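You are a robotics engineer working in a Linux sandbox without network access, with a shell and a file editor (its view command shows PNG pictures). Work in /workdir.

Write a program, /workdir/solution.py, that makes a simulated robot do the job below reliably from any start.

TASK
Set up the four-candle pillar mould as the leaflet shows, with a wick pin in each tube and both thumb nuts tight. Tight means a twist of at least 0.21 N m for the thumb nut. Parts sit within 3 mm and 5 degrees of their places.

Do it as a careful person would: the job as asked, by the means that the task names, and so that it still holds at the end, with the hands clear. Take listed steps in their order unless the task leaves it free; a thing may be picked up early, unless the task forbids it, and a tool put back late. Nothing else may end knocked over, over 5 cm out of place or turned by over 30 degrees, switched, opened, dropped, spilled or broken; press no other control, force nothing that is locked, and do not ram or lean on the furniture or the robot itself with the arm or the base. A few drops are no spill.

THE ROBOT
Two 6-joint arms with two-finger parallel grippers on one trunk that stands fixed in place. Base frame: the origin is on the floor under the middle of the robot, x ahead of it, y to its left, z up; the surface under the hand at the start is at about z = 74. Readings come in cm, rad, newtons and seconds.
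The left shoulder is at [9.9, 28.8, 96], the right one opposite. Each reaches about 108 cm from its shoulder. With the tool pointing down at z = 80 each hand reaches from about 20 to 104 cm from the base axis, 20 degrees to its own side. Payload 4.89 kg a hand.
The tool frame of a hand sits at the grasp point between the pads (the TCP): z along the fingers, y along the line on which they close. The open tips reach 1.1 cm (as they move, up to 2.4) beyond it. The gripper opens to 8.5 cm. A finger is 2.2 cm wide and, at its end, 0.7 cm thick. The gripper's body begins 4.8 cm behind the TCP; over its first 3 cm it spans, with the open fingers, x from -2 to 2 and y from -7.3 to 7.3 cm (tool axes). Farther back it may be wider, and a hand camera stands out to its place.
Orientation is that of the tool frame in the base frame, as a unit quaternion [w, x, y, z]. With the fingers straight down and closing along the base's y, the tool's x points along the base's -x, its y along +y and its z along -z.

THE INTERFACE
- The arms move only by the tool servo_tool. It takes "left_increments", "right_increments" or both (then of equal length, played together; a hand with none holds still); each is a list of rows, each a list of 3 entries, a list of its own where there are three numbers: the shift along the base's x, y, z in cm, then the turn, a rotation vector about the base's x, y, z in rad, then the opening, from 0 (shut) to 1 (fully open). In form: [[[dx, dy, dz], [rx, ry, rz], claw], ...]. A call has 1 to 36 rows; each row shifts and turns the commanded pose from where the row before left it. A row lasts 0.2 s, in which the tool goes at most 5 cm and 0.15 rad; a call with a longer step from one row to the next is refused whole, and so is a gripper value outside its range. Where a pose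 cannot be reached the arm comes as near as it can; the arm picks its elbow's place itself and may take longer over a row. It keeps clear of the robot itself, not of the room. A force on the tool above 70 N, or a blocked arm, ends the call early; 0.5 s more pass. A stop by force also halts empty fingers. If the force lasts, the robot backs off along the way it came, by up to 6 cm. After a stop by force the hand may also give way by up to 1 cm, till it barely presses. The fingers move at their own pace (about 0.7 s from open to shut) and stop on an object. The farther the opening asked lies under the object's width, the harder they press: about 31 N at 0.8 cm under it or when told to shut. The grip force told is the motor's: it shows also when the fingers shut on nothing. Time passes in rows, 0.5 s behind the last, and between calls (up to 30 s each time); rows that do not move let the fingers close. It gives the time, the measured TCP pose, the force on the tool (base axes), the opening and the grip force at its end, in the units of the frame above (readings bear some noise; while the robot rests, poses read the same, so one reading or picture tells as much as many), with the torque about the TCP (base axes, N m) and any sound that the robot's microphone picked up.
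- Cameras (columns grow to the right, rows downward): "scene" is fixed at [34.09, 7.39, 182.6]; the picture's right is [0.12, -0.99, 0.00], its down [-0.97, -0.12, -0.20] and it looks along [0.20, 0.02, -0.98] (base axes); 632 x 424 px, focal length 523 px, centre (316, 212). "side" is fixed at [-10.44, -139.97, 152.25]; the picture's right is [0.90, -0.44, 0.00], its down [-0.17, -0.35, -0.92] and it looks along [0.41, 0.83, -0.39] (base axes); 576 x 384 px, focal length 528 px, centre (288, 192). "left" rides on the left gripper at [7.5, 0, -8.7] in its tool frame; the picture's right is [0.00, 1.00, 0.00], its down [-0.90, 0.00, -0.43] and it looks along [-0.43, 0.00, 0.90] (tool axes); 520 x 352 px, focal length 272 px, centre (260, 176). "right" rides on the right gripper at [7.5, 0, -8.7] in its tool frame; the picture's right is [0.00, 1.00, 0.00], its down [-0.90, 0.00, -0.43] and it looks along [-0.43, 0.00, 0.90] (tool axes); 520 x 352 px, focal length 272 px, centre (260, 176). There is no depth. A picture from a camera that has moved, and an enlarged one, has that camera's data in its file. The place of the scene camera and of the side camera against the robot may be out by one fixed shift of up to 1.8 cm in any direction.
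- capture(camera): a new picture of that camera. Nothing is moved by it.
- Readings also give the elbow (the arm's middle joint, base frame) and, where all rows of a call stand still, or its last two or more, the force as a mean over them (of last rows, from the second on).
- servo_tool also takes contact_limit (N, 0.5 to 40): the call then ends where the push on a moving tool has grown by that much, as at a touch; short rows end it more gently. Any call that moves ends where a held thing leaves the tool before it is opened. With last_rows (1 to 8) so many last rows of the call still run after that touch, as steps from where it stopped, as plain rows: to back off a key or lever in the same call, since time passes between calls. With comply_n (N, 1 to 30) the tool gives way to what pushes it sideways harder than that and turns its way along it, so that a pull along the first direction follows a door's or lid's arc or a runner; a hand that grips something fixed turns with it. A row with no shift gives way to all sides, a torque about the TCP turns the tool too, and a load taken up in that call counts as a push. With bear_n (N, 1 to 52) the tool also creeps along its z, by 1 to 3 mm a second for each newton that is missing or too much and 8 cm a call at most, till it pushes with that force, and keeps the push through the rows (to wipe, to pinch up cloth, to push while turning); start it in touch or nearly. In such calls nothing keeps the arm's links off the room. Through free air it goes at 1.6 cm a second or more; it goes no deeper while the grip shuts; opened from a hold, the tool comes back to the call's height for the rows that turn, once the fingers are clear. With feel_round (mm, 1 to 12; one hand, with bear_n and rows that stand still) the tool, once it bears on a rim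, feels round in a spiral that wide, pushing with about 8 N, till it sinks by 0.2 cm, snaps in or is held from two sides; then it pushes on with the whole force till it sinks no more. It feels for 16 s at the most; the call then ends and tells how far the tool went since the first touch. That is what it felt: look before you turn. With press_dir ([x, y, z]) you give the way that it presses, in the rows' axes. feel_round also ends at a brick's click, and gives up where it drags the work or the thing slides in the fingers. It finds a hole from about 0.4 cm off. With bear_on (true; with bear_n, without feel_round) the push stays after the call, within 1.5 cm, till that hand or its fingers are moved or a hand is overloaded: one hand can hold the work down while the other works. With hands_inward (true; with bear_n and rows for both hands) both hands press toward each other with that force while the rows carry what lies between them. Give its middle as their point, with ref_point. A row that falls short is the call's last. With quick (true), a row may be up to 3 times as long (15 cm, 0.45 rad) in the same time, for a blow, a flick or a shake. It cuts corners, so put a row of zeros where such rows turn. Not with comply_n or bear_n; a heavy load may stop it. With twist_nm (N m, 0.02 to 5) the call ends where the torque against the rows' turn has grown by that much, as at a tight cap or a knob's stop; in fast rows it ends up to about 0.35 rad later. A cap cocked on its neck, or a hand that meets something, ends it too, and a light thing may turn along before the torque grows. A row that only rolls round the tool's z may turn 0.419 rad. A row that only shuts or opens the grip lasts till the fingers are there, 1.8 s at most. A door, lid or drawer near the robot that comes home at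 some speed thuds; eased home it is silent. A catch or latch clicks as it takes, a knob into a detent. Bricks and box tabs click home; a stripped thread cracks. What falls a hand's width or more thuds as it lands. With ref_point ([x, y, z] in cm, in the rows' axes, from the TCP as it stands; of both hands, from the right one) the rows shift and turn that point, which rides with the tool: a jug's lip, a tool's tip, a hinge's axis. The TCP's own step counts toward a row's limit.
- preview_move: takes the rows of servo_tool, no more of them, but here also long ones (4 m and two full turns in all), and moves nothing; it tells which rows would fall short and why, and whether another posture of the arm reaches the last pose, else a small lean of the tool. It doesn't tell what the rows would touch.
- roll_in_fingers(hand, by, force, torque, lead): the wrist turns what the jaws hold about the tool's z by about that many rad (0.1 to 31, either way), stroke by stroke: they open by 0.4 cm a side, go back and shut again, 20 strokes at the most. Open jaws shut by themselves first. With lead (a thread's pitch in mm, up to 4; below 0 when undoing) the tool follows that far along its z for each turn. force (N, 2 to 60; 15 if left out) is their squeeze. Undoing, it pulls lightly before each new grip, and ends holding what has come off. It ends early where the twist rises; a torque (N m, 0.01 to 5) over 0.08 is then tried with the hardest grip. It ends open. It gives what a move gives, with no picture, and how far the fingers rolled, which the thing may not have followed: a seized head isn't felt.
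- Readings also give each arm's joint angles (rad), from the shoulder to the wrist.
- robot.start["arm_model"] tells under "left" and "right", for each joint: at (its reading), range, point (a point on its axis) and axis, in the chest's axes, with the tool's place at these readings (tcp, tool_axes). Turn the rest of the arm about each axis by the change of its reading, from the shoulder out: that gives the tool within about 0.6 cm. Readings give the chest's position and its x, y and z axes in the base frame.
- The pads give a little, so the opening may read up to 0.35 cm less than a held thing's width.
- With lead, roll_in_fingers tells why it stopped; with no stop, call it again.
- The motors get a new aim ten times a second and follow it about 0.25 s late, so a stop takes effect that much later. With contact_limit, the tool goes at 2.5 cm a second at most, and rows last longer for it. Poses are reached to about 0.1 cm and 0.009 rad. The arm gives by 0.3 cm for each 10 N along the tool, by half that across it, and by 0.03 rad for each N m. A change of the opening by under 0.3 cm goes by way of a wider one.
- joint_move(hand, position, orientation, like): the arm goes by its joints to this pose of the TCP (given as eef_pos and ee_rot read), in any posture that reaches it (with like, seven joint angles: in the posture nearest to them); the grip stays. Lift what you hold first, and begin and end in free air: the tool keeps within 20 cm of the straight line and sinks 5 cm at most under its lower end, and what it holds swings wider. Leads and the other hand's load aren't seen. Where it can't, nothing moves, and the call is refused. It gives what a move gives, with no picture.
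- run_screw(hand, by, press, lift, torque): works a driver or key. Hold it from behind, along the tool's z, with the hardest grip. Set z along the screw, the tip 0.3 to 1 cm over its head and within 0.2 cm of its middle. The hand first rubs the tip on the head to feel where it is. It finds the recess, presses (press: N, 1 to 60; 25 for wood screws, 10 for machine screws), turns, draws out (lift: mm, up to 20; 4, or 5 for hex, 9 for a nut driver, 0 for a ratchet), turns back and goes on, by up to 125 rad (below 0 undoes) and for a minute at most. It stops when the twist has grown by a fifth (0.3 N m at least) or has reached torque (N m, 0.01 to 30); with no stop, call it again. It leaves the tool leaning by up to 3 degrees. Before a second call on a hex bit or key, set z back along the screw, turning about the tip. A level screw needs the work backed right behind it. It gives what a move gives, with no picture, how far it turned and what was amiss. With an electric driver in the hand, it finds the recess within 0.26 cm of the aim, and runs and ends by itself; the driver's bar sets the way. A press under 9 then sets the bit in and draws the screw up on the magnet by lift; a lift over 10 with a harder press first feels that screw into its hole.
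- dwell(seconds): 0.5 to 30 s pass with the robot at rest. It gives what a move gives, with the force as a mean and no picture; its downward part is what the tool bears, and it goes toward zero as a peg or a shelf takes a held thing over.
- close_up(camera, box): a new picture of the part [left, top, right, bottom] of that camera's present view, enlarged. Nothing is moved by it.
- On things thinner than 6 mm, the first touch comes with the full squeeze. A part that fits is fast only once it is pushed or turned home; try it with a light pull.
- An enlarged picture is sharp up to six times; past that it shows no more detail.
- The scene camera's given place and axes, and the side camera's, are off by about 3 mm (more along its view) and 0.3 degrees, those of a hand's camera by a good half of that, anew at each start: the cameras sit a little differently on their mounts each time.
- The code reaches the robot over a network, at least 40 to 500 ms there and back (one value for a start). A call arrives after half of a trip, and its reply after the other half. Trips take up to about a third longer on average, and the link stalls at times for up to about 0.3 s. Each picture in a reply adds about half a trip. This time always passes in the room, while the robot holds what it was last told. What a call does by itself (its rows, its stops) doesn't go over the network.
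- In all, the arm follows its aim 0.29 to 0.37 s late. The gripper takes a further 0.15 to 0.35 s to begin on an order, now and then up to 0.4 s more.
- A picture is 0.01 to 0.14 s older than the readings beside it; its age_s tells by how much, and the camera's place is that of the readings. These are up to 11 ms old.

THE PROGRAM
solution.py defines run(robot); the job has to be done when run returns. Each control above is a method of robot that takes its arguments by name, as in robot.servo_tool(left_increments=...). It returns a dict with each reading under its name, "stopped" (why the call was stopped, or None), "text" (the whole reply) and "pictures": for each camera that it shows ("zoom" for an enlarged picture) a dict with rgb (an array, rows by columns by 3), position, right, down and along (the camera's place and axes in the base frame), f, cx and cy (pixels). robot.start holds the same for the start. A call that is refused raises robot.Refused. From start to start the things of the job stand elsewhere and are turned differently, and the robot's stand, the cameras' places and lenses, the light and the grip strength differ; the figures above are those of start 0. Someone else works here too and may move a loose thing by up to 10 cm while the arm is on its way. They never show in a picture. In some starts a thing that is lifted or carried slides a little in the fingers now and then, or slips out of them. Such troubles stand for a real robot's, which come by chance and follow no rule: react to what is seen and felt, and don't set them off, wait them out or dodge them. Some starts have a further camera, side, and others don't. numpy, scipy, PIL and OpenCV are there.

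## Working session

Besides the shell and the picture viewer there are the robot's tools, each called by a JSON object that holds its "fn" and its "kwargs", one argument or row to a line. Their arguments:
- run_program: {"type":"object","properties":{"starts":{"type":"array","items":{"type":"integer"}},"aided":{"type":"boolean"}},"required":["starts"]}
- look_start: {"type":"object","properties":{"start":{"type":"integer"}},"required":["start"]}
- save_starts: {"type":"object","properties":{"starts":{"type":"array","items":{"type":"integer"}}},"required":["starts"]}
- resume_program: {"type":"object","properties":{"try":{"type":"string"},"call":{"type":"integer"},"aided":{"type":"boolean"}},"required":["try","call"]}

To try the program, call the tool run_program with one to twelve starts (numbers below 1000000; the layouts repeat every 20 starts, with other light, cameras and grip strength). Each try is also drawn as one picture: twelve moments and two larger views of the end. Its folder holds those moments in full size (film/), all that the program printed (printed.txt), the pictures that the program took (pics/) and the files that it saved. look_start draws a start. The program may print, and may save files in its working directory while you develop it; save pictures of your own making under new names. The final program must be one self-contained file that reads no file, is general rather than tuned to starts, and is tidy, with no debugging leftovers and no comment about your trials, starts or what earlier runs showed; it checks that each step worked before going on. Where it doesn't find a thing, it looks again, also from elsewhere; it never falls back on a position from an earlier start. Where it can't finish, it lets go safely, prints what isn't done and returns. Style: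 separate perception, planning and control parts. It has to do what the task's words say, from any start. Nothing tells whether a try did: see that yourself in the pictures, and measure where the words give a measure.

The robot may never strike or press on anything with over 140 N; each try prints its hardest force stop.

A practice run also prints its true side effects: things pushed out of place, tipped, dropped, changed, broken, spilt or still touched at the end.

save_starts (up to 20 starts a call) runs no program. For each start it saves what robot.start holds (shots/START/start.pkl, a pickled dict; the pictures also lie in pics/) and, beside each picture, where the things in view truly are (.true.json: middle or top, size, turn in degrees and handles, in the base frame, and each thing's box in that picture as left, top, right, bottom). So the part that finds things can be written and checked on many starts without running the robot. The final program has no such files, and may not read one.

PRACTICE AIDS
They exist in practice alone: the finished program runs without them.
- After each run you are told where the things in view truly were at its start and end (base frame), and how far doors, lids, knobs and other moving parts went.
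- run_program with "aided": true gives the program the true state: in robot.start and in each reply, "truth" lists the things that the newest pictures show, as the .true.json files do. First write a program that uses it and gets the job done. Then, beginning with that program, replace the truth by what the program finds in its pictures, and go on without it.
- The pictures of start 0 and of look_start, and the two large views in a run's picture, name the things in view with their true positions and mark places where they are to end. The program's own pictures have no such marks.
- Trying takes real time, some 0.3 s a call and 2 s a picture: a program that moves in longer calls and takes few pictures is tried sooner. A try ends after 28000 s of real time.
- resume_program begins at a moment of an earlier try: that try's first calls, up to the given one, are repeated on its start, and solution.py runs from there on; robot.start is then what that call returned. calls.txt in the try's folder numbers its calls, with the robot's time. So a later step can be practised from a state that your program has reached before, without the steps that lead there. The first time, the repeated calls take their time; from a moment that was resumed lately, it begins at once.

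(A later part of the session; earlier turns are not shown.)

```bash
cd /workdir; r=runs/014_start6; sed -n '/PICK tube/,$p' $r/log.txt | cut -c1-330 | grep -v "got gap"
```

```text
[197 458.7] PICK tube right [62.8 -52.9 74.0] 0.98
     hold [206 458.7] mid [-0.10 0.01 4.56] axis [0.027 0.004] 0.61  true mid [0.04 -0.06 4.53] tilt 0
     hold [208 458.7] mid [-0.10 0.01 4.59] axis [0.032 0.004] 0.49  true mid [0.05 -0.08 4.54] tilt 2
     touch [210 491.4] tcp [67.97 -13.99 86.19] goal z 85.99 foot [-8.01 0.03 77.10] F [0.6, 0.1, -2.0] (0.15,)
     IN [211 494.8] -8.1 foot [-7.99 -0.02 76.42]
[215 494.8] PICK tube right [57.0 -4.4 74.0] 0.98
     hold [225 494.8] mid [-0.20 0.01 4.31] axis [0.027 -0.002] 0.63  true mid [-0.13 0.03 4.24] tilt 0
     base [227 494.8] True [-0.01 0.08] 0.0011 1.00
     hold [227 494.8] mid [-0.24 0.01 4.36] axis [0.039 -0.002] 0.41  true mid [-0.06 -0.02 4.26] tilt 1
     touch [230 540.1] tcp [67.96 -8.61 85.25] goal z 84.96 foot [-2.63 -0.02 76.39] F [0.2, 0.2, 1.0] (0.15,)
     IN [230 540.1] -2.7 foot [-2.63 -0.02 76.39]
[234 540.1] PICK tube right [68.5 -30.1 74.0] 0.90
     hold [244 540.1] mid [-0.07 0.01 4.37] axis [0.030 -0.000] 0.63  true mid [-0.04 0.04 4.36] tilt 0
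     hold [246 540.1] mid [-0.08 0.01 4.39] axis [0.036 -0.000] 0.39  true mid [-0.08 0.07 4.32] tilt 1
     touch [248 581.9] tcp [67.99 -3.21 86.40] goal z 85.79 foot [2.81 -0.05 77.51] F [-1.2, 1.1, 0.6] (0.15,)
     hold [251 581.9] mid [-0.11 0.01 4.41] axis [0.043 -0.000] 0.37  true mid [0.03 0.04 4.27] tilt 2
     touch [256 595.0] tcp [67.89 -3.39 85.31] goal z 85.01 foot [2.69 0.01 76.40] F [0.7, -0.6, 0.9] (0.15,)
     IN [256 595.0] 2.7 foot [2.69 0.01 76.40]
[260 595.0] PICK tube right [59.9 -25.6 74.0] 0.88
     hold [269 595.0] mid [-0.30 0.02 4.54] axis [0.028 0.002] 0.55  true mid [-0.26 0.03 4.48] tilt 1
     hold [271 595.0] mid [-0.34 0.01 4.58] axis [0.038 0.002] 0.21  true mid [-0.23 0.05 4.48] tilt 1
     touch [277 642.3] tcp [67.92 2.29 85.48] goal z 85.15 foot [8.14 0.04 76.43] F [-0.1, -0.7, 0.1] (0.15,)
     IN [277 642.3] 8.1 foot [8.14 0.04 76.43]
[281 642.3] PICK pouring trough right [81.8 -9.0 74.0] 0.98
     base [292 642.3] False [0.00 0.00] 0.0000 1.00
     hold [292 642.3] mid [0.03 0.01 1.64] axis [0.003 0.002] 0.78  true mid [-0.04 0.09 1.72] tilt 0
     touch [297 687.2] tcp [67.93 -6.00 87.79] goal z 87.24 foot [0.02 0.03 85.05] F [-0.1, -0.7, -1.6] (0.15,)
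     IN [297 687.2] 0.0 foot [0.02 0.03 85.05]
[301 687.2] PICK spacer sleeve right [55.9 8.0 74.0] 0.68
     hold [313 687.2] mid [-0.14 0.02 2.03] axis [0.006 0.004] 0.96  true mid [-0.01 -0.04 1.96] tilt 0
     touch [316 727.6] tcp [67.96 -18.95 91.81] goal z 91.38 foot [-12.86 0.02 88.78] F [1.0, 0.4, 0.1] (0.15,)
     hold [319 727.6] mid [-0.18 0.01 2.08] axis [0.007 0.004] 0.64  true mid [-0.00 -0.05 1.95] tilt 0
     touch [322 740.2] tcp [67.97 -18.82 88.85] goal z 88.49 foot [-12.72 0.00 85.76] F [-0.4, -0.1, 0.6] (0.15,)
     IN [322 740.2] -12.8 foot [-12.72 0.00 85.76]
     base [326 740.2] True [0.05 -0.03] -0.0005 1.00
[326 740.2] PICK spacer sleeve right [50.3 -20.6 74.0] 0.55
     hold [337 740.2] mid [0.03 0.02 2.16] axis [-0.004 0.004] 0.61  true mid [0.09 0.11 2.10] tilt 0
     touch [339 777.3] tcp [67.92 6.79 91.96] goal z 91.51 foot [12.82 0.01 88.80] F [0.9, -1.8, 0.9] (0.15,)
     hold [342 777.3] mid [-0.00 0.02 2.20] axis [-0.003 0.004] 0.85  true mid [0.04 0.04 2.06] tilt 1
     touch [343 783.4] tcp [68.00 6.83 91.96] goal z 91.55 foot [12.81 -0.11 88.76] F [-0.1, -1.1, 0.3] (0.15,)
     hold [346 783.4] mid [-0.05 0.03 2.29] axis [-0.003 0.004] 0.64  true mid [0.09 0.08 2.14] tilt 1
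     touch [350 793.3] tcp [68.07 6.97 92.10] goal z 91.64 foot [12.86 -0.21 88.81] F [-0.3, -0.9, 1.0] (0.15,)
     hold [353 793.3] mid [-0.09 0.03 2.36] axis [-0.003 0.004] 0.68  true mid [0.06 0.05 2.06] tilt 1
     touch [355 801.3] tcp [67.83 6.86 91.99] goal z 91.71 foot [12.72 0.03 88.63] F [1.2, -0.8, 0.6] (0.15,)
     hold [358 801.3] mid [-0.07 0.02 2.32] axis [-0.003 0.004] 0.83  true mid [0.08 0.04 2.08] tilt 1
     touch [364 814.4] tcp [67.88 7.01 92.12] goal z 91.66 foot [12.89 -0.02 88.81] F [-0.6, 0.5, 0.4] (0.15,)
     hold [367 814.4] mid [-0.05 0.02 2.28] axis [-0.003 0.004] 0.89  true mid [0.09 0.08 2.08] tilt 1
     touch [369 823.9] tcp [67.91 6.76 90.39] goal z 89.68 foot [12.64 -0.05 87.11] F [2.2, -2.9, -0.3] (0.3,)
     IN [370 828.4] 12.8 foot [12.64 -0.06 85.71]
     base [374 828.4] True [0.07 0.04] 0.0038 1.00
[374 828.4] PICK thumb nut right [54.9 -13.1 74.0] 1.00
     hold [386 828.4] mid [0.10 0.01 1.84] axis [0.002 -0.002] 0.45  true mid [0.09 0.02 1.84] tilt 0
     touch [388 868.0] tcp [67.99 -18.72 91.33] goal z 90.04 foot [-12.89 -0.01 88.69] F [-1.6, -2.5, -1.1] (0.12,)
     IN [388 868.0] -12.8 foot [-12.89 -0.01 88.69]
   [389 t=935.4] roll_in_fingers None ['fingers rolled: 19.722', 'strokes: 7']
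     rolled [389 935.4] [67.97 -18.83 91.15] dz -0.18 gap 4.31 [-2.44 -0.00 -0.00]
   [391 t=1000.2] roll_in_fingers None ['fingers rolled: 15.708', 'strokes: 6']
     rolled [391 1000.2] [67.92 -18.82 90.85] dz -0.30 gap 4.44 [-2.44 0.00 0.01]
   [393 t=1064.0] roll_in_fingers None ['fingers rolled: 15.708', 'strokes: 6']
     rolled [393 1064.0] [67.89 -18.90 90.61] dz -0.24 gap 4.44 [-2.43 0.01 -0.01]
   [395 t=1112.8] roll_in_fingers the twist at the wrist rose to the torque asked for ['fingers rolled: 3.927', 'strokes: 5', 'stopped: the twist at the wrist rose to the torque asked for']
     rolled [395 1112.8] [67.96 -18.84 90.63] dz 0.02 gap 4.5 [-0.19 -0.00 0.00]
     base [399 1112.8] True [-0.03 -0.06] -0.0014 1.00
[399 1112.8] PICK thumb nut right [78.2 -35.9 74.0] 0.99
     hold [411 1112.8] mid [0.05 0.01 1.89] axis [0.000 0.002] 0.28  true mid [-25.30 0.04 4.21] tilt 0
     touch [412 1144.4] tcp [68.00 6.50 92.75] goal z 92.34 foot [12.57 -0.09 90.06] F [-0.8, -1.1, 0.8] ()
     touch [413 1145.8] tcp [67.97 6.60 92.75] goal z 92.34 foot [12.67 -0.06 90.06] F [-0.4, -0.2, 1.2] ()
     touch [414 1147.0] tcp [67.95 6.66 92.75] goal z 92.34 foot [12.73 -0.04 90.06] F [0.6, -0.5, 0.6] ()
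     touch [415 1148.3] tcp [67.95 6.66 92.75] goal z 92.34 foot [12.73 -0.04 90.06] F [-0.4, 0.5, 0.2] ()
     touch [416 1149.5] tcp [67.94 6.68 92.75] goal z 92.34 foot [12.74 -0.03 90.06] F [0.4, 0.3, 1.1] ()
     touch [417 1151.2] tcp [67.94 6.67 92.74] goal z 90.09 foot [12.73 -0.02 90.05] F [0.9, 0.0, 0.2] (0.12,)
     IN [417 1151.2] 12.8 foot [12.73 -0.02 90.05]
   [418 t=1153.6] servo_tool None ['right hand out of reach, approached as far as the arm can: row 8 (row 8: joint 6 at its end (1 is at the shoulder); short by 0.0 cm and 0.122 rad)']
     after bear [67.93 6.62 92.73] ["right joints allow a turn about the tool's z of: [0.0, -6.109]", 'chest position: [-0.01, 0.01, 96.01]', 'chest axes: [[1.0, 0.0, 0.0001], [0.0, 1.0, 0.0], [-0.0001, 0.0, 1.0]]']
     pull False [68.00 6.65 92.74] [0.5, -0.1, 0.5]
   [420 t=1220.1] roll_in_fingers None ['fingers rolled: 15.359', 'strokes: 6']
     rolled [420 1220.1] [67.95 6.65 93.34] dz 0.60 gap 4.4 [-2.22 -0.00 0.01]
   [422 t=1223.1] roll_in_fingers the jaws are shut, and hold nothing ['fingers rolled: 0.0', 'strokes: 0', 'stopped: the jaws are shut, and hold nothing']
     rolled [422 1223.1] [67.96 6.67 93.38] dz 0.04 gap 0.0 [-2.22 -0.00 0.01]
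END [426 1232.8] real 3208
```

```bash
cd /workdir; for r in runs/014_start{0,3}; do echo == $r; grep -A2 -B1 "slipped\|missed" $r/log.txt | cut -c1-260 | grep -v "^--"; done; echo; sed -n '/PICK pouring/,/PICK spacer/p' runs/014_start3/log.txt | cut -c1-170 | head -24
```

```text
== runs/014_start0
   [114 t=244.9] servo_tool stopped in row 10 (left hand): the held thing left the tool; the comma ['heard: thud']
## [115 246.2] Trying again: the seal slipped out of the fingers.
     lost at [63.6 15.9 91.0] [([67.7, 25.4, 75.0], 0), ([63.8, 31.7, 75.0], 0), ([50.5, 14.8, 75.0], 0), ([79.4, 34.1, 75.0], 0)]
[117 246.2] PICK seal left [63.9 31.7 74.0] 0.86
[171 383.5] PICK seal left [50.6 14.8 74.0] 0.80
## [178 409.6] Trying again: the fingers missed the seal.
[181 409.6] PICK seal left [55.4 6.8 74.0] 0.78
     got gap 3.32 N 30.5 held [-0.02 0.00 3.33] yaw 15
   [408 t=916.1] servo_tool stopped in row 10 (right hand): the held thing left the tool; the comm ['heard: thud']
## [409 917.3] Trying again: the thumb nut slipped out of the fingers.
     lost at [61.2 -10.8 91.0] [([50.4, -16.3, 74.8], 0)]
[411 917.3] PICK thumb nut right [50.5 -16.2 74.0] 0.91
== runs/014_start3
   [176 t=393.8] servo_tool stopped in row 10 (left hand): the held thing left the tool; the comma []
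## [177 395.0] Trying again: the seal slipped out of the fingers.
     lost at [73.0 38.6 90.9] [([73.0, 38.5, 75.0], 0), ([67.9, -8.7, 76.6], 0), ([67.9, -3.3, 76.6], 0), ([68.0, -14.1, 76.6], 0)]
[179 395.0] PICK seal left [73.0 38.6 74.0] 0.68

[345 741.1] PICK pouring trough right [81.6 -3.8 74.0] 0.95
     got gap 5.39 N 37.5 held [-0.03 0.00 2.50] yaw -72
     base [356 741.1] False [0.00 0.00] 0.0000 1.00
     hold [356 741.1] mid [-0.31 0.00 1.33] axis [0.014 -0.005] 0.05  true mid [6.91 0.09 1.89] tilt 3
     touch [358 778.4] tcp [68.01 -5.83 90.20] goal z 88.00 foot [0.13 -0.06 87.70] F [-0.8, 0.3, -2.3] (0.3,)
     touch [359 780.6] tcp [68.05 -5.88 90.19] goal z 87.00 foot [0.07 -0.10 87.69] F [0.5, -0.1, -1.8] (0.12, 12)
     base [362 780.6] False [0.00 0.00] 0.0000 1.00
     hold [362 780.6] mid [-0.11 -0.00 1.37] axis [0.013 -0.005] 0.05  true mid [6.89 -0.01 1.11] tilt 3
     touch [365 790.9] tcp [68.03 -5.97 90.18] goal z 88.00 foot [-0.01 -0.08 87.68] F [0.6, 0.5, -1.7] (0.3,)
     touch [366 793.1] tcp [68.01 -5.97 90.18] goal z 87.00 foot [-0.02 -0.07 87.68] F [-0.3, -0.7, -0.8] (0.12, 12)
     base [369 793.1] False [0.00 0.00] 0.0000 1.00
     hold [369 793.1] mid [-0.14 -0.00 1.37] axis [0.012 -0.005] 0.04  true mid [6.89 0.09 1.19] tilt 3
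     touch [373 804.6] tcp [68.05 -5.94 90.19] goal z 88.00 foot [0.02 -0.09 87.69] F [-0.1, -0.8, -2.1] (0.3,)
     touch [374 806.7] tcp [68.08 -5.93 90.19] goal z 87.00 foot [0.01 -0.13 87.69] F [0.1, -0.9, -1.3] (0.12, 12)
     base [377 806.7] False [0.00 0.00] 0.0000 1.00
     hold [377 806.7] mid [-0.12 -0.02 1.37] axis [0.011 -0.005] 0.07  true mid [6.84 0.09 1.16] tilt 3
     touch [384 822.1] tcp [67.84 -5.95 90.23] goal z 88.00 foot [0.02 0.10 87.73] F [0.3, 0.1, -1.1] (0.3,)
     touch [385 824.3] tcp [67.86 -5.95 90.23] goal z 87.00 foot [0.01 0.08 87.73] F [-0.6, -0.3, -1.8] (0.12, 12)
     base [388 824.3] False [0.00 0.00] 0.0000 1.00
     hold [388 824.3] mid [-0.06 0.01 1.36] axis [0.020 -0.005] 0.05  true mid [6.91 0.10 1.24] tilt 3
     touch [391 834.4] tcp [68.00 -5.86 90.24] goal z 88.00 foot [0.11 -0.04 87.74] F [0.2, 0.1, -0.8] (0.3,)
     touch [392 836.7] tcp [68.00 -5.83 90.24] goal z 87.00 foot [0.12 -0.05 87.74] F [0.2, -0.4, -0.2] (0.12, 12)
     base [395 836.7] False [0.00 0.00] 0.0000 1.00
     hold [395 836.7] mid [-0.04 -0.00 1.37] axis [0.019 -0.005] 0.06  true mid [6.87 0.05 1.20] tilt 3
```

```bash
cd /workdir; ls; ls dev dev/src runs; wc -l dev/src/* dev/*.py; cat dev/src/a_model.py
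```

```text
dev
pics
runs
shots
solution.py
start0
dev:
cal1.npy
cal2.npy
calt.py
ctl.py
exp.py
fake.py
hook.py
lay.py
lib.py
load.py
m.png
m2.png
m3.png
m_scene0.png
m_scene1.png
mk.sh
mont.py
reach.py
sh.py
src
src_old
t1.py
t2.py
trace.py

dev/src:
a_model.py
b_percept.py
c_plan.py
d_control.py
e_job.py

runs:
002_start1
003_start1
004_start1
005_start1
006_start1
007_start1
008_start1
009_start1
010_start1
011_start1
012_start0
012_start11
012_start13
012_start16
012_start2
012_start8
013_start0
013_start2
013_start5
013_start8
014_start0
014_start3
014_start4
014_start6
  230 dev/src/a_model.py
  459 dev/src/b_percept.py
  140 dev/src/c_plan.py
  106 dev/src/d_control.py
  227 dev/src/e_job.py
   32 dev/calt.py
   50 dev/ctl.py
   20 dev/exp.py
   17 dev/fake.py
   21 dev/hook.py
   24 dev/lay.py
   66 dev/lib.py
   21 dev/load.py
   14 dev/mont.py
   14 dev/reach.py
   10 dev/sh.py
   19 dev/t1.py
   15 dev/t2.py
   84 dev/trace.py
 1569 total
"""Sets up the four-candle pillar mould in the order of its leaflet.

Wick pins, seals, tubes, pouring trough, spacer sleeves, thumb nuts. Lengths are in cm and
angles in rad, in the robot's base frame. The file has four parts: the shapes of the kit and
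of the gripper, perception, planning, and control.
"""
from dataclasses import dataclass, field, replace
from functools import cached_property
from itertools import chain

import cv2
import numpy as np
from scipy import ndimage
from scipy.spatial.transform import Rotation

# =============================================================================================
# Shapes
# =============================================================================================

UP = np.array([0.0, 0.0, 1.0])
POINTING_DOWN = Rotation.from_quat([0, 1, 0, 0])


def unit(v):
    return v / np.linalg.norm(v, axis=-1, keepdims=True)


def flat_distance(a, b):
    return float(np.hypot(a[0] - b[0], a[1] - b[1]))


def spokes(count):
    angles = np.linspace(0, 2 * np.pi, count, endpoint=False)
    return np.c_[np.cos(angles), np.sin(angles), np.zeros(count)]


def box_corners(low, high):
    return np.array([[x, y, z] for x in (low[0], high[0]) for y in (low[1], high[1])
                     for z in (low[2], high[2])])


@dataclass(eq=False)
class Pose:
    """A place and three axes (columns). For the TCP, yaw 0 has the camera on the robot's side."""
    position: np.ndarray
    axes: np.ndarray = field(default_factory=lambda: np.eye(3))

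    @classmethod
    def of_tool(cls, position, yaw=0.0, tilt=0.0, roll=0.0):
        rotation = Rotation.from_euler("ZYX", [yaw, tilt, roll]) * POINTING_DOWN
        return cls(np.array(position, float), rotation.as_matrix())

    @property
    def tool_angles(self):
        return (Rotation.from_matrix(self.axes) * POINTING_DOWN.inv()).as_euler("ZYX")

    @property
    def axis(self):
        return self.axes[:, 2]

    @property
    def heading(self):
        return float(np.arctan2(self.axes[1, 0], self.axes[0, 0]))

    def world(self, local):
        return self.position + np.asarray(local, float) @ self.axes.T

    def local(self, world):
        return (np.asarray(world, float) - self.position) @ self.axes

    def shifted(self, shift):
        return replace(self, position=self.position + shift)

    def at_height(self, z):
        return self.shifted((z - self.position[2]) * UP)

    def turned(self, turn, about):
        matrix = Rotation.from_rotvec(turn).as_matrix()
        return replace(self, position=about + matrix @ (self.position - about), axes=matrix @ self.axes)

    def relative_to(self, frame):
        return replace(self, position=frame.local(self.position), axes=frame.axes.T @ self.axes)

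    def carried_by(self, frame):
        return replace(self, position=frame.world(self.position), axes=frame.axes @ self.axes)


# ---- the kit --------------------------------------------------------------------------------

TABLE = 74.0
BASE_TOP = TABLE + 1.6
STUD_TOP = TABLE + 15.05
PIN_TOP = TABLE + 13.9
SOCKETS = (-8.1, -2.7, 2.7, 8.1)
STUDS = (-12.8, 12.8)
TROUGH_FLOOR, TROUGH_WALLS, TROUGH_HOLE, EAR_HOLE = 0.9, 21.8, 1.6, 0.46


@dataclass(frozen=True, eq=False)
class Kind:
    """One kind of part, in a frame at the middle of its underside, with z up."""
    name: str
    colour: str
    frusta: tuple = ()      # lower radius, upper radius, lower height, upper height, x
    blocks: tuple = ()      # length, width, height
    rings: tuple = ()       # sharp circles seen from above: radius, height, +1 if brighter inside
    channel: int = 0        # the colour channel in which the rings stand out
    width: float = 0.0      # where the fingers hold it
    tips: float = 0.0       # height of the finger tips when they hold it
    places: tuple = ()      # where it goes, along the base
    entry: float = 0.0      # height of its underside when it first meets what it goes onto
    seat: float = 0.0       # height of its underside when it is home

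    @cached_property
    def hulls(self):
        """The corner points of each convex piece."""
        return ([box_corners((-x / 2, -y / 2, 0), (x / 2, y / 2, z)) for x, y, z in self.blocks]
                + [np.vstack([r0 * spokes(24) + [x, 0, z0], r1 * spokes(24) + [x, 0, z1]])
                   for r0, r1, z0, z1, x in self.frusta])

    @cached_property
    def surface(self):
        def steps(low, high):
            return np.linspace(low, high, int((high - low) / 0.7) + 2)

        tops = [np.stack(np.meshgrid(steps(-x / 2, x / 2), steps(-y / 2, y / 2), z), -1).reshape(-1, 3)
                for x, y, z in self.blocks]
        return np.vstack(tops + [np.interp(z, (z0, z1), (r0, r1)) * spokes(12) + [x, 0, z]
                                 for r0, r1, z0, z1, x in self.frusta for z in steps(z0, z1)])

    @cached_property
    def height(self):
        return float(self.surface[:, 2].max())

    @cached_property
    def radius(self):
        return float(self.surface[:, 0].max())


BASE = Kind("base", "bright", blocks=((29.6, 8.6, BASE_TOP - TABLE),),
            frusta=tuple((0.4, 0.4, BASE_TOP - TABLE, STUD_TOP - TABLE, x) for x in STUDS))
PIN = Kind("wick pin", "bright", frusta=((1.1, 1.1, 0, 0.8, 0), (0.15, 0.15, 0.8, 13.2, 0)),
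           rings=((1.1, 0.8, 1),), channel=0, width=0.3, tips=10.4,
           places=SOCKETS, entry=BASE_TOP, seat=BASE_TOP - 0.9)
SEAL = Kind("seal", "red",
            frusta=((2.2, 2.2, 0, 0.8, 0), (1.68, 1.68, 0.8, 1.6, 0), (1.68, 1.46, 1.6, 2.0, 0)),
            rings=((1.46, 2.0, 1), (0.91, 2.0, -1)), channel=0, width=3.35, tips=0.95,
            places=SOCKETS, entry=PIN_TOP, seat=BASE_TOP)
TUBE = Kind("tube", "blue", frusta=((2.0, 2.0, 0, 9.0, 0),),
            rings=((1.99, 9.0, 1), (1.70, 9.0, -1)), channel=2, width=4.0, tips=6.6,
            places=SOCKETS, entry=BASE_TOP + 2.0, seat=BASE_TOP + 0.8)
TROUGH = Kind("pouring trough", "bright", blocks=((28.6, 5.4, TROUGH_FLOOR), (TROUGH_WALLS, 5.4, 2.2)),
              width=5.4, tips=0.6, places=(0.0,), entry=STUD_TOP, seat=TABLE + 10.8)
SPACER = Kind("spacer sleeve", "dark", frusta=((0.95, 0.95, 0, 2.0, 0),),
              rings=((0.95, 2.0, -1), (0.44, 1.9, -1)), channel=1, width=1.9, tips=0.6,
              places=STUDS, entry=STUD_TOP, seat=TROUGH.seat + TROUGH_FLOOR)
NUT = Kind("thumb nut", "yellow", frusta=((1.5, 1.5, 0, 1.6, 0),),
           rings=((1.43, 1.6, 1), (0.43, 1.6, -1)), channel=0, width=3.0, tips=0.3,
           places=STUDS, entry=STUD_TOP, seat=SPACER.seat + 2.0)
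ROUND_KINDS = (PIN, SEAL, TUBE, SPACER, NUT)
LEAFLET_ORDER = (PIN, SEAL, TUBE, TROUGH, SPACER, NUT)


@dataclass(eq=False)
class Part(Pose):
    """A part at some pose, with a score for how well a picture bears that out."""
    kind: Kind = None
    score: float = 0.0

    @classmethod
    def level(cls, kind, x, y, heading=0.0, z=TABLE, score=0.0):
        return cls(np.array([x, y, z]), Rotation.from_rotvec(heading * UP).as_matrix(), kind, score)

    @property
    def upright(self):
        return self.axis[2] > 0.9

    @property
    def middle(self):
        return self.at(self.kind.height / 2)

    def at(self, height):
        return self.position + height * self.axis

    def hulls(self):
        return [self.world(hull) for hull in self.kind.hulls]

    def surface(self):
        return self.world(self.kind.surface)


def seated(kind, place, base):
    """A part as it sits when it is home on this base."""
    return Part(base.world([place, 0, kind.seat - TABLE]), base.axes, kind)


# ---- the gripper ----------------------------------------------------------------------------

CAMERA_AT = np.array([7.52, 0.03, -8.73])
CAMERA_AXES = np.array([[0.0, 1.0, 0.0], [-0.9027, 0.0, -0.4302], [-0.4302, 0.0, 0.9027]]).T
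FULL_GAP = 8.5
PALM = 4.8


def tip_reach(gap):
    """How far the finger tips stand beyond the TCP at this opening."""
    return float(np.interp(gap, (0, 2.1, 3.4, 4.7, 6.0, 7.3, 8.5),
                           (2.4, 2.39, 2.3, 2.14, 1.88, 1.53, 1.08)))


def finger_boxes(gap):
    """Both fingers with their links, as boxes (low corner, high corner) in the tool frame."""
    tip, pad = tip_reach(gap), gap / 2
    link = max(6.7, pad + 3.05)
    one = np.array([[[-1.1, pad, tip - 3.8], [1.1, pad + 0.72, tip]],
                    [[-1.1, pad, tip - 4.0], [1.1, pad + 1.3, tip - 0.55]],
                    [[-1.95, pad, tip - 5.6], [1.95, pad + 1.8, tip - 3.8]],
                    [[-1.5, pad, tip - 5.6], [1.5, pad + 3.5, tip - 4.2]],
                    [[-1.95, pad, tip - 7.2], [1.95, (pad + 3.5 + link) / 2, tip - 5.6]],
                    [[-1.95, 1.0, -9.0], [1.95, link, tip - 7.2]]])
    return np.concatenate([one, np.sort(one * [1, -1, 1], axis=1)])


def gripper_boxes(gap):
    """The fingers, the body, the wrist, the camera and the box that lies opposite to it."""
    rest = [[[-2.0, -4.3, -10.5], [2.0, 4.3, -PALM]],
            [[-4.5, -4.5, -30.0], [4.5, 4.5, -10.3]],
            [[-5.6, -1.6, -12.6], [-3.0, 1.6, -8.6]],
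            [[3.5, -1.4, -13.0], [10.0, 1.4, -8.6]]]
    return np.concatenate([finger_boxes(gap), rest])
```

```bash
cd /workdir; cat dev/src/b_percept.py
```

```text
# =============================================================================================
# Perception
# =============================================================================================

TABLE_COLOUR = np.array([79.0, 100.0, 87.0])


def ramp(x, low, high):
    return np.clip((x - low) / (high - low), 0, 1)


class View:
    """A picture of a hand camera, with the camera's place corrected by its mounting error."""

    def __init__(self, picture, gap, mount=np.zeros(6)):
        self.rgb = np.asarray(picture["rgb"], np.float32)
        self.gap = gap
        self.focal = float(picture["f"])
        self.centre = np.array([picture["cx"], picture["cy"]], float)
        self.told_position = np.array(picture["position"], float)
        self.told_axes = Rotation.from_matrix(
            np.array([picture[k] for k in ("right", "down", "along")], float).T).as_matrix()
        tool_axes = self.told_axes @ CAMERA_AXES.T
        self.tool = Pose(self.told_position - tool_axes @ CAMERA_AT, tool_axes)
        self.remount(mount)

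    def remount(self, mount):
        self.position = self.told_position + self.told_axes @ mount[:3]
        self.axes = self.told_axes @ Rotation.from_rotvec(mount[3:]).as_matrix()

    def depth(self, points):
        return (np.asarray(points) - self.position) @ self.axes[:, 2]

    def project(self, points):
        local = (np.asarray(points) - self.position) @ self.axes
        return self.centre + self.focal * local[..., :2] / np.maximum(local[..., 2:], 0.3)

    def on_level(self, pixels, z):
        """Where the rays through these pixels meet the height z."""
        rays = (np.asarray(pixels) - self.centre) / self.focal @ self.axes[:, :2].T + self.axes[:, 2]
        return self.position + rays * (z - self.position[2]) / np.minimum(rays[..., 2:], -0.02)

    def sample(self, image, pixels, outside=0.0):
        return ndimage.map_coordinates(image, [pixels[..., 1] - 0.5, pixels[..., 0] - 0.5],
                                       order=1, cval=outside)

    def draw(self, hulls, grow=0, origin=(0, 0), shape=None):
        """A mask of these convex bodies, in the whole picture or in a window of it."""
        mask = np.zeros(shape or self.rgb.shape[:2], np.uint8)
        for hull in hulls:
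            if self.depth(hull).max() > 1:
                pixels = np.clip(self.project(hull) - origin - 0.5, -2000, 2000)
                cv2.fillConvexPoly(mask, cv2.convexHull(np.int32(pixels * 16)), 1, shift=4)
        return grown(mask, grow)

    @cached_property
    def open_view(self):
        """1 where the hand's own fingers don't stand in the way."""
        hulls = [self.tool.world(box_corners(*box)) for box in finger_boxes(self.gap)]
        return 1 - self.draw(hulls, grow=int(self.focal / 90)).astype(np.float32)

    def open_view_past(self, hulls):
        """1 where neither the fingers nor these bodies stand in the way."""
        return self.open_view * (1 - self.draw(hulls, grow=3))

    @cached_property
    def colours(self):
        """How much each pixel has of each colour, after a white balance on the green table."""
        smooth = cv2.GaussianBlur(self.rgb, (0, 0), 0.6)
        r, g, b = smooth.transpose(2, 0, 1)
        table = (g > 1.1 * r) & (g < 1.6 * r) & (g > 1.03 * b) & (g < 1.35 * b) & (g > 35)
        if table.mean() > 0.03:
            smooth = smooth * np.float32(TABLE_COLOUR / np.median(smooth[table], axis=0))
        r, g, b = smooth.transpose(2, 0, 1)
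        total = r + g + b + 15
        red = ramp((r - g) / total, 0.1, 0.25) * ramp((g - b) / total, 0.17, 0.11)
        yellow = ramp((np.minimum(r, g) - b) / total, 0.06, 0.15)
        blue = ramp((b - r) / total, 0.09, 0.17)
        plain = ramp((r - g) / total, 0.1, 0.05) * (1 - yellow) * (1 - blue)
        green = ramp((g - (r + b) / 2) / total, 0.012, 0.042)
        return {"red": red, "yellow": yellow, "blue": blue, "green": plain * green,
                "bright": plain * ramp(r, 90, 125) * (1 - green ** 2),
                "dark": plain * (1 - green) * ramp(g, 100, 80)}

    def level_map(self, image, z, centre, half, step):
        """The image as it lies at height z, on a square grid (rows along x) about centre."""
        ticks = np.arange(-half, half + step / 2, step)
        x, y = np.meshgrid(centre[0] + ticks, centre[1] + ticks, indexing="ij")
        pixels = self.project(np.stack([x, y, np.full_like(x, z)], axis=-1))
        return self.sample(image, pixels).astype(np.float32)


def grown(mask, pixels):
    if pixels < 1:
        return mask
    return cv2.dilate(mask, cv2.getStructuringElement(cv2.MORPH_ELLIPSE, (2 * pixels + 1,) * 2))


# ---- fitting a model's edges to a picture ---------------------------------------------------

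@dataclass
class Edges:
    """Points on edges, each with a tangent and a direction in which the picture gets darker."""
    points: np.ndarray
    tangents: np.ndarray
    darker: np.ndarray

    @classmethod
    def ring(cls, radius, height, sign, x=0.0, count=48):
        around = spokes(count)
        return cls(radius * around + [x, 0, height], np.cross(UP, around), sign * around)

    @classmethod
    def line(cls, start, end, darker, count):
        points = np.linspace(start, end, count)
        return cls(points, np.tile(unit(points[1] - points[0]), (count, 1)), np.tile(darker, (count, 1)))

    @classmethod
    def join(cls, many):
        return cls(*(np.vstack([getattr(e, name) for e in many])
                     for name in ("points", "tangents", "darker")))

    def only(self, chosen):
        return Edges(self.points[chosen], self.tangents[chosen], self.darker[chosen])

    def on(self, part):
        return Edges(part.world(self.points), self.tangents @ part.axes.T, self.darker @ part.axes.T)


def find_edges(view, image, edges, reach, least, usable=None):
    """The sharpest step in the image near each model point: pixels, normals and validity."""
    pixels = view.project(edges.points)
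    along = unit(view.project(edges.points + 0.01 * edges.tangents) - pixels)
    normals = along[:, ::-1] * [1, -1]
    side = ((view.project(edges.points + 0.01 * edges.darker) - pixels) * normals).sum(1)
    normals = normals * np.where(side < 0, -1, 1)[:, None]
    step = 0.25
    offsets = np.arange(-reach - 2, reach + 2.01, step)
    profiles = view.sample(image, pixels[:, None] + offsets[:, None] * normals[:, None], np.nan)
    fall = -ndimage.gaussian_filter1d(profiles, 0.7 / step, axis=1, order=1, mode="nearest") / step
    fall = np.nan_to_num(fall)
    inner = np.abs(offsets) <= reach
    peak = np.argmax(np.where(inner, fall, -np.inf), axis=1)
    before, top, after = (fall[np.arange(len(peak)), peak + k] for k in (-1, 0, 1))
    shift = np.clip(0.5 * (before - after) / np.minimum(before - 2 * top + after, -1e-6), -1, 1)
    found = pixels + (offsets[peak] + step * shift)[:, None] * normals
    visible = view.sample(view.open_view if usable is None else usable, pixels) > 0.9
    return found, normals, visible & (top > least) & (top >= before) & (top >= after), visible


def solve(residuals, start, spread, centre=None, scale=0.4, rounds=6):
    """Robust least squares in pixels; spread is how far each unknown may be from centre."""
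    x = np.array(start, float)
    centre = x.copy() if centre is None else centre
    spread = np.asarray(spread, float)
    for _ in range(rounds):
        r = residuals(x)
        jacobian = np.stack([(residuals(x + h) - r) / h.sum()
                             for h in np.diag(np.minimum(spread * 0.01, 1e-3))], axis=1)
        weighted = jacobian.T / (scale ** 2 + r ** 2)
        x -= np.linalg.solve(weighted @ jacobian + np.diag(spread ** -2.0),
                             weighted @ r + (x - centre) / spread ** 2)
    return x


def fit_part(view, image, part, edges, spread, reach, pivot=None, least=2.5, usable=None):
    """Shifts and turns a part till its edges lie on the image's.

    spread tells how far it may shift along, and turn about, the axes of pivot. The score becomes
    the share of the edge points in view that agree.
    """
    pivot = pivot or Pose(part.position)
    spread = np.asarray(spread, float)
    free = spread > 0

    def moved(x):
        change = np.zeros(6)
        change[free] = x
        return part.turned(pivot.axes @ change[3:], pivot.position).shifted(pivot.axes @ change[:3])

    pixels = reach * view.focal / max(view.depth(part.world(edges.points)).mean(), 8)
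    x = start = np.zeros(free.sum())
    for within in [r for r in (pixels, pixels / 2) if r > 2.5] + [2.5, 1.5]:
        found, normals, good, visible = find_edges(view, image, edges.on(moved(x)), within, least, usable)
        if good.sum() < 8:
            return replace(part, score=0.0)

        def residuals(y):
            return ((view.project(moved(y).world(edges.points)) - found) * normals).sum(1)[good]

        x = solve(residuals, x, spread[free], start, scale=max(0.4, within / 5), rounds=4)
    agree = (np.abs(residuals(x)) < 0.5 + view.focal / 1400).sum()
    return replace(moved(x), score=float(agree / max(visible.sum(), len(good) / 4)))


# ---- the round parts ------------------------------------------------------------------------

def ring_edges(kind):
    return Edges.join([Edges.ring(*ring) for ring in kind.rings])


def outline_edges(view, part):
    """The points of a round part's rims that lie on its outline in this view."""
    rims = {rim for r0, r1, z0, z1, _ in part.kind.frusta for rim in ((r0, z0), (r1, z1))}
    edges = Edges.join([Edges.ring(radius, height, 1) for radius, height in sorted(rims)])
    beyond = view.project(part.world(edges.points + 0.08 * edges.darker))
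    outside = np.ones(len(beyond), bool)
    for hull in part.hulls():
        contour = cv2.convexHull(np.float32(view.project(hull)))
        outside &= [cv2.pointPolygonTest(contour, (float(u), float(v)), False) < 0 for u, v in beyond]
    return edges.only(outside)


def coloured_hulls(part):
    """The pieces of a part that show its colour: of a pin, that is the top of its foot."""
    if part.kind is PIN:
        return [part.world(PIN.radius * spokes(24) + 0.8 * UP)]
    return part.hulls()


def match_outline(view, colour, usable, part, reach):
    """Slides a part's outline over a colour map. Gives it at its best place, with a score."""
    hulls = coloured_hulls(part)
    pixels = view.project(np.vstack(hulls))
    if view.depth(part.position) < 4 or np.ptp(pixels, axis=0).max() > 400:
        return replace(part, score=0.0)
    rim = int(np.clip(0.25 * view.focal / view.depth(part.position), 2, 5))
    low = np.floor(pixels.min(0)).astype(int) - rim - 2
    size = np.ceil(pixels.max(0)).astype(int) + rim + 3 - low
    inside = view.draw(hulls, origin=low, shape=(size[1], size[0]))
    around = (grown(inside, rim) - inside).astype(np.float32)
    inside = inside.astype(np.float32)

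    def window(image):
        shift = np.float32([[1, 0, reach - low[0]], [0, 1, reach - low[1]]])
        return cv2.warpAffine(image, shift, tuple(int(s) + 2 * reach for s in size),
                              flags=cv2.INTER_NEAREST)

    def share(template, least):
        seen = cv2.matchTemplate(window(usable), template, cv2.TM_CCORR)
        hit = cv2.matchTemplate(window(colour * usable), template, cv2.TM_CCORR)
        return hit / np.maximum(seen, least * template.sum() + 1e-6)

    scores = share(inside, 0.85) - share(around, 0.3)
    row, column = np.unravel_index(np.argmax(scores), scores.shape)
    anchor = np.vstack(hulls).mean(0)
    moved = view.on_level(view.project(anchor) + [column - reach, row - reach], anchor[2])
    return replace(part.shifted(moved - anchor), score=float(scores[row, column]))


def table_around(view, part, usable):
    """The share of green table in a band round the part."""
    inside = view.draw(part.hulls())
    gap = int(np.clip(0.2 * view.focal / view.depth(part.position), 2, 5))
    band = (grown(inside, 2 * gap) - grown(inside, gap)) * usable
    return float((band * view.colours["green"]).sum() / max(band.sum(), 1))


def shows_bare_table(view, part, usable):
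    """Whether the view shows plain table where the part was thought to be."""
    pixels = view.project(np.vstack(coloured_hulls(part)))
    inside = view.draw(coloured_hulls(part)) > 0
    return bool(view.sample(usable, pixels).mean() > 0.7 and inside.any()
                and (view.colours["green"] * usable)[inside].mean() > 0.6)


def centre_standing(view, part, usable=None, reach=0.3):
    """Centres an upright part by its rings."""
    return fit_part(view, view.rgb[..., part.kind.channel], part, ring_edges(part.kind),
                    (1, 1, 0, 0, 0, 0), reach, least=1.5, usable=usable)


def standing_parts(view, kind, usable):
    """The parts of one kind that stand upright on the table in this view."""
    colour = view.colours[kind.colour].copy()
    blobs, _ = ndimage.label(grown(np.uint8(colour * usable > 0.5), 1))
    rise = np.vstack(coloured_hulls(Part(np.zeros(3), kind=kind)))[:, 2].mean()
    found = []
    for index, box in enumerate(ndimage.find_objects(blobs), 1):
        for _ in range(3):
            rows, columns = np.nonzero((blobs[box] == index) & (colour[box] > 0.5))
            if len(rows) < 12:
                break
            pixels = np.c_[columns + box[1].start, rows + box[0].start] + 0.5
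            foot = view.on_level(pixels.mean(0), TABLE + rise) - rise * UP
            disc = np.pi * (kind.radius * view.focal / view.depth(foot)) ** 2
            if not (0.25 * disc < len(rows) < (15 if kind is TUBE else 2.8) * disc
                    and view.depth(foot) < 75):
                break
            part = Part(foot, kind=kind)
            for reach in (int(np.ptp(pixels, axis=0).max() / 2) + 2, 4, 2):
                part = match_outline(view, colour, usable, part, reach)
            if part.score < 0.45:
                break
            if table_around(view, part, usable) > 0.4:
                found.append(centre_standing(view, part, usable))
            colour[view.draw(coloured_hulls(part), grow=2) > 0] = 0
    return [part for part in found if part.score > (0.75 if kind is PIN else 0.3)]


# ---- the base and the trough ----------------------------------------------------------------

def plate_edges(kind, long_from=0.0):
    """The sides of a bright plate with rounded corners; the long ones from long_from outward."""
    length, width, z = kind.blocks[0]
    x, y = length / 2, width / 2
    lines = []
    for s in (-1, 1):
        lines.append(Edges.line((s * x, 1 - y, z), (s * x, y - 1, z), (s, 0, 0), 16))
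        lines += [Edges.line((t * long_from, s * y, z), (t * (x - 1), s * y, z), (0, s, 0),
                             int(2 * (x - long_from)) + 1) for t in (-1, 1)]
    return Edges.join(lines)


PLATE_EDGES = {
    BASE: plate_edges(BASE),
    TROUGH: Edges.join([plate_edges(TROUGH, TROUGH_WALLS / 2 + 0.8)]
                       + [Edges.ring(TROUGH_HOLE, TROUGH_FLOOR - 0.05, -1, x, 32) for x in SOCKETS]
                       + [Edges.ring(EAR_HOLE, TROUGH_FLOOR, -1, x, 20) for x in STUDS])}


def centre_plate(view, plate, reach, usable=None, spread=(2, 2, 0, 0, 0, 0.2)):
    return fit_part(view, view.rgb.min(axis=2), plate, PLATE_EDGES[plate.kind], spread, reach,
                    least=6, usable=usable)


def find_plate(view, kind, usable):
    """The best place on the table for a bright rectangle with a row of round holes."""
    length, width, height = kind.blocks[0]
    z, step = TABLE + height, 0.4
    centre = view.on_level(view.centre, z)
    half = min(1.1 * (view.position[2] - z), 60) // step * step
    evidence = view.level_map((2 * view.colours["bright"] - 1) * usable, z, centre, half, step)
    x, y = np.meshgrid(*[np.arange(-42, 43) * step] * 2, indexing="ij")
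    best = Part.level(kind, 0, 0, score=-1.0)
    for angle in np.radians(np.arange(0, 180, 3)):
        along, across = x * np.cos(angle) + y * np.sin(angle), y * np.cos(angle) - x * np.sin(angle)
        beyond = np.maximum(np.abs(along) - length / 2, np.abs(across) - width / 2)
        hole = np.min([np.hypot(along - s, across) for s in SOCKETS], axis=0) < 1.4
        face, band = (beyond < -0.2) & ~hole, (beyond > 0.3) & (beyond < 1.3)
        kernel = face / face.sum() - band / band.sum()
        if kind is TROUGH:
            kernel += face / face.sum() - hole / hole.sum()
        scores = cv2.filter2D(evidence, -1, np.float32(kernel), borderType=cv2.BORDER_CONSTANT)
        i, j = np.unravel_index(np.argmax(scores), scores.shape)
        if scores[i, j] > best.score:
            best = Part.level(kind, centre[0] - half + i * step, centre[1] - half + j * step, angle,
                              score=float(scores[i, j]))
    return centre_plate(view, best, 1.0 if kind is BASE else 0.7, usable)


def calibrate(views, base):
    """The mounting errors of the hand cameras and the base's place, from views of the base.

    views maps each hand to its views. The last unknown of each camera is the number of pixels
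    by which its blur widens bright things.
    """
    hands = list(views)
    start = np.r_[base.position[:2], base.heading, np.zeros(7 * len(hands))]
    spread = np.r_[2, 2, 0.2, np.tile([0.1, 0.1, 0.2, 0.002, 0.002, 0.001, 0.03], len(hands))]

    def posed(x):
        edges = PLATE_EDGES[BASE].on(Part.level(BASE, *x[:3]))
        for hand, own in zip(hands, x[3:].reshape(-1, 7)):
            for view in views[hand]:
                view.remount(own[:6])
                yield view, edges, own[6]

    x = start
    for reach in (8, 4, 2, 1.5):
        seen = [find_edges(view, view.rgb.min(axis=2), edges, reach, 6) for view, edges, _ in posed(x)]

        def residuals(y):
            return np.concatenate([((view.project(edges.points) - found) * normals).sum(1)[good] + blur
                                   for (view, edges, blur), (found, normals, good, _)
                                   in zip(posed(y), seen)])

        x = solve(residuals, x, spread, start, scale=max(0.3, reach / 5), rounds=4)
    error = float(np.median(np.abs(residuals(x))))
    return dict(zip(hands, x[3:].reshape(-1, 7)[:, :6])), Part.level(BASE, *x[:3]), error


# ---- a part in the hand ---------------------------------------------------------------------

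def locate_held(view, held, slide):
    """Where a part (given in the tool frame) now sits in the fingers.

    slide is how far it may have moved along the fingers.
    """
    kind, part = held.kind, held.carried_by(view.tool)
    pads = Pose(view.tool.world(1.2 * UP), view.tool.axes)
    if kind is TROUGH:
        image, edges, spread = view.rgb.min(axis=2), PLATE_EDGES[kind], (0.1, 0.02, slide, 0, 0.01, 0.002)
    elif kind is PIN:
        image, edges, spread = view.rgb.min(axis=2), ring_edges(kind), (0.01, 0.02, slide, 0.003, 0.01, 0)
    else:
        image, edges = 100 * view.colours[kind.colour], outline_edges(view, part)
        spread = (0.1, 0.02, slide, 0, 0.01 if kind is TUBE else 0.002, 0)
    return fit_part(view, image, part, edges, spread, 0.7, pads, least=4).relative_to(view.tool)


# ---- what is known of the table -------------------------------------------------------------

class Bench:
    """The base, the parts that are home on it, and the parts that are still loose."""

    def __init__(self, base):
        self.base = base
        self.home = set()
        self.loose = []

    def open_places(self, kind):
        return [place for place in kind.places if (kind, place) not in self.home]

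    def loose_of(self, kind):
        return [part for part in self.loose if part.kind is kind]

    def assembly(self):
        return [self.base] + [seated(kind, place, self.base) for kind, place in self.home]

    def obstacles(self, without=None):
        return np.vstack([part.surface() for part in self.assembly() + self.loose if part is not without])

    def note(self, part):
        self.loose = [old for old in self.loose_apart_from(part)] + [part]

    def loose_apart_from(self, part):
        return [old for old in self.loose if old.kind is not part.kind
                or part.kind is not TROUGH and flat_distance(old.middle, part.middle) > 2.2]

    def follow_base(self, view, held=None):
        """Keeps up with small shifts of the base. Tells whether the view bears its place out."""
        above = self.assembly()[1:] + ([held.carried_by(view.tool)] if held else [])
        usable = view.open_view_past(hulls_of(above) + self.base.hulls()[1:])
        base = centre_plate(view, self.base, 0.5, usable, (0.05, 0.05, 0, 0, 0, 0.005))
        if base.score > 0.55:
            self.base = base
        return base.score > 0.55

    def take_in(self, view):
        """Brings the loose parts up to date with a view. Gives those that it shows."""
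        usable = view.open_view_past(hulls_of(self.assembly()))
        self.loose = [part for part in self.loose if not shows_bare_table(view, part, usable)]
        seen = []
        if self.open_places(TROUGH):
            known = [centre_plate(view, part, 0.5, usable) for part in self.loose_of(TROUGH)]
            seen = [part for part in known or [find_plate(view, TROUGH, usable)] if part.score > 0.45]
        usable = view.open_view_past(hulls_of(self.assembly() + (seen or self.loose_of(TROUGH))))
        for kind in ROUND_KINDS:
            if self.open_places(kind):
                seen += standing_parts(view, kind, usable)
        for part in seen:
            self.note(part)
        return seen


def hulls_of(parts):
    return [hull for part in parts for hull in part.hulls()]
```

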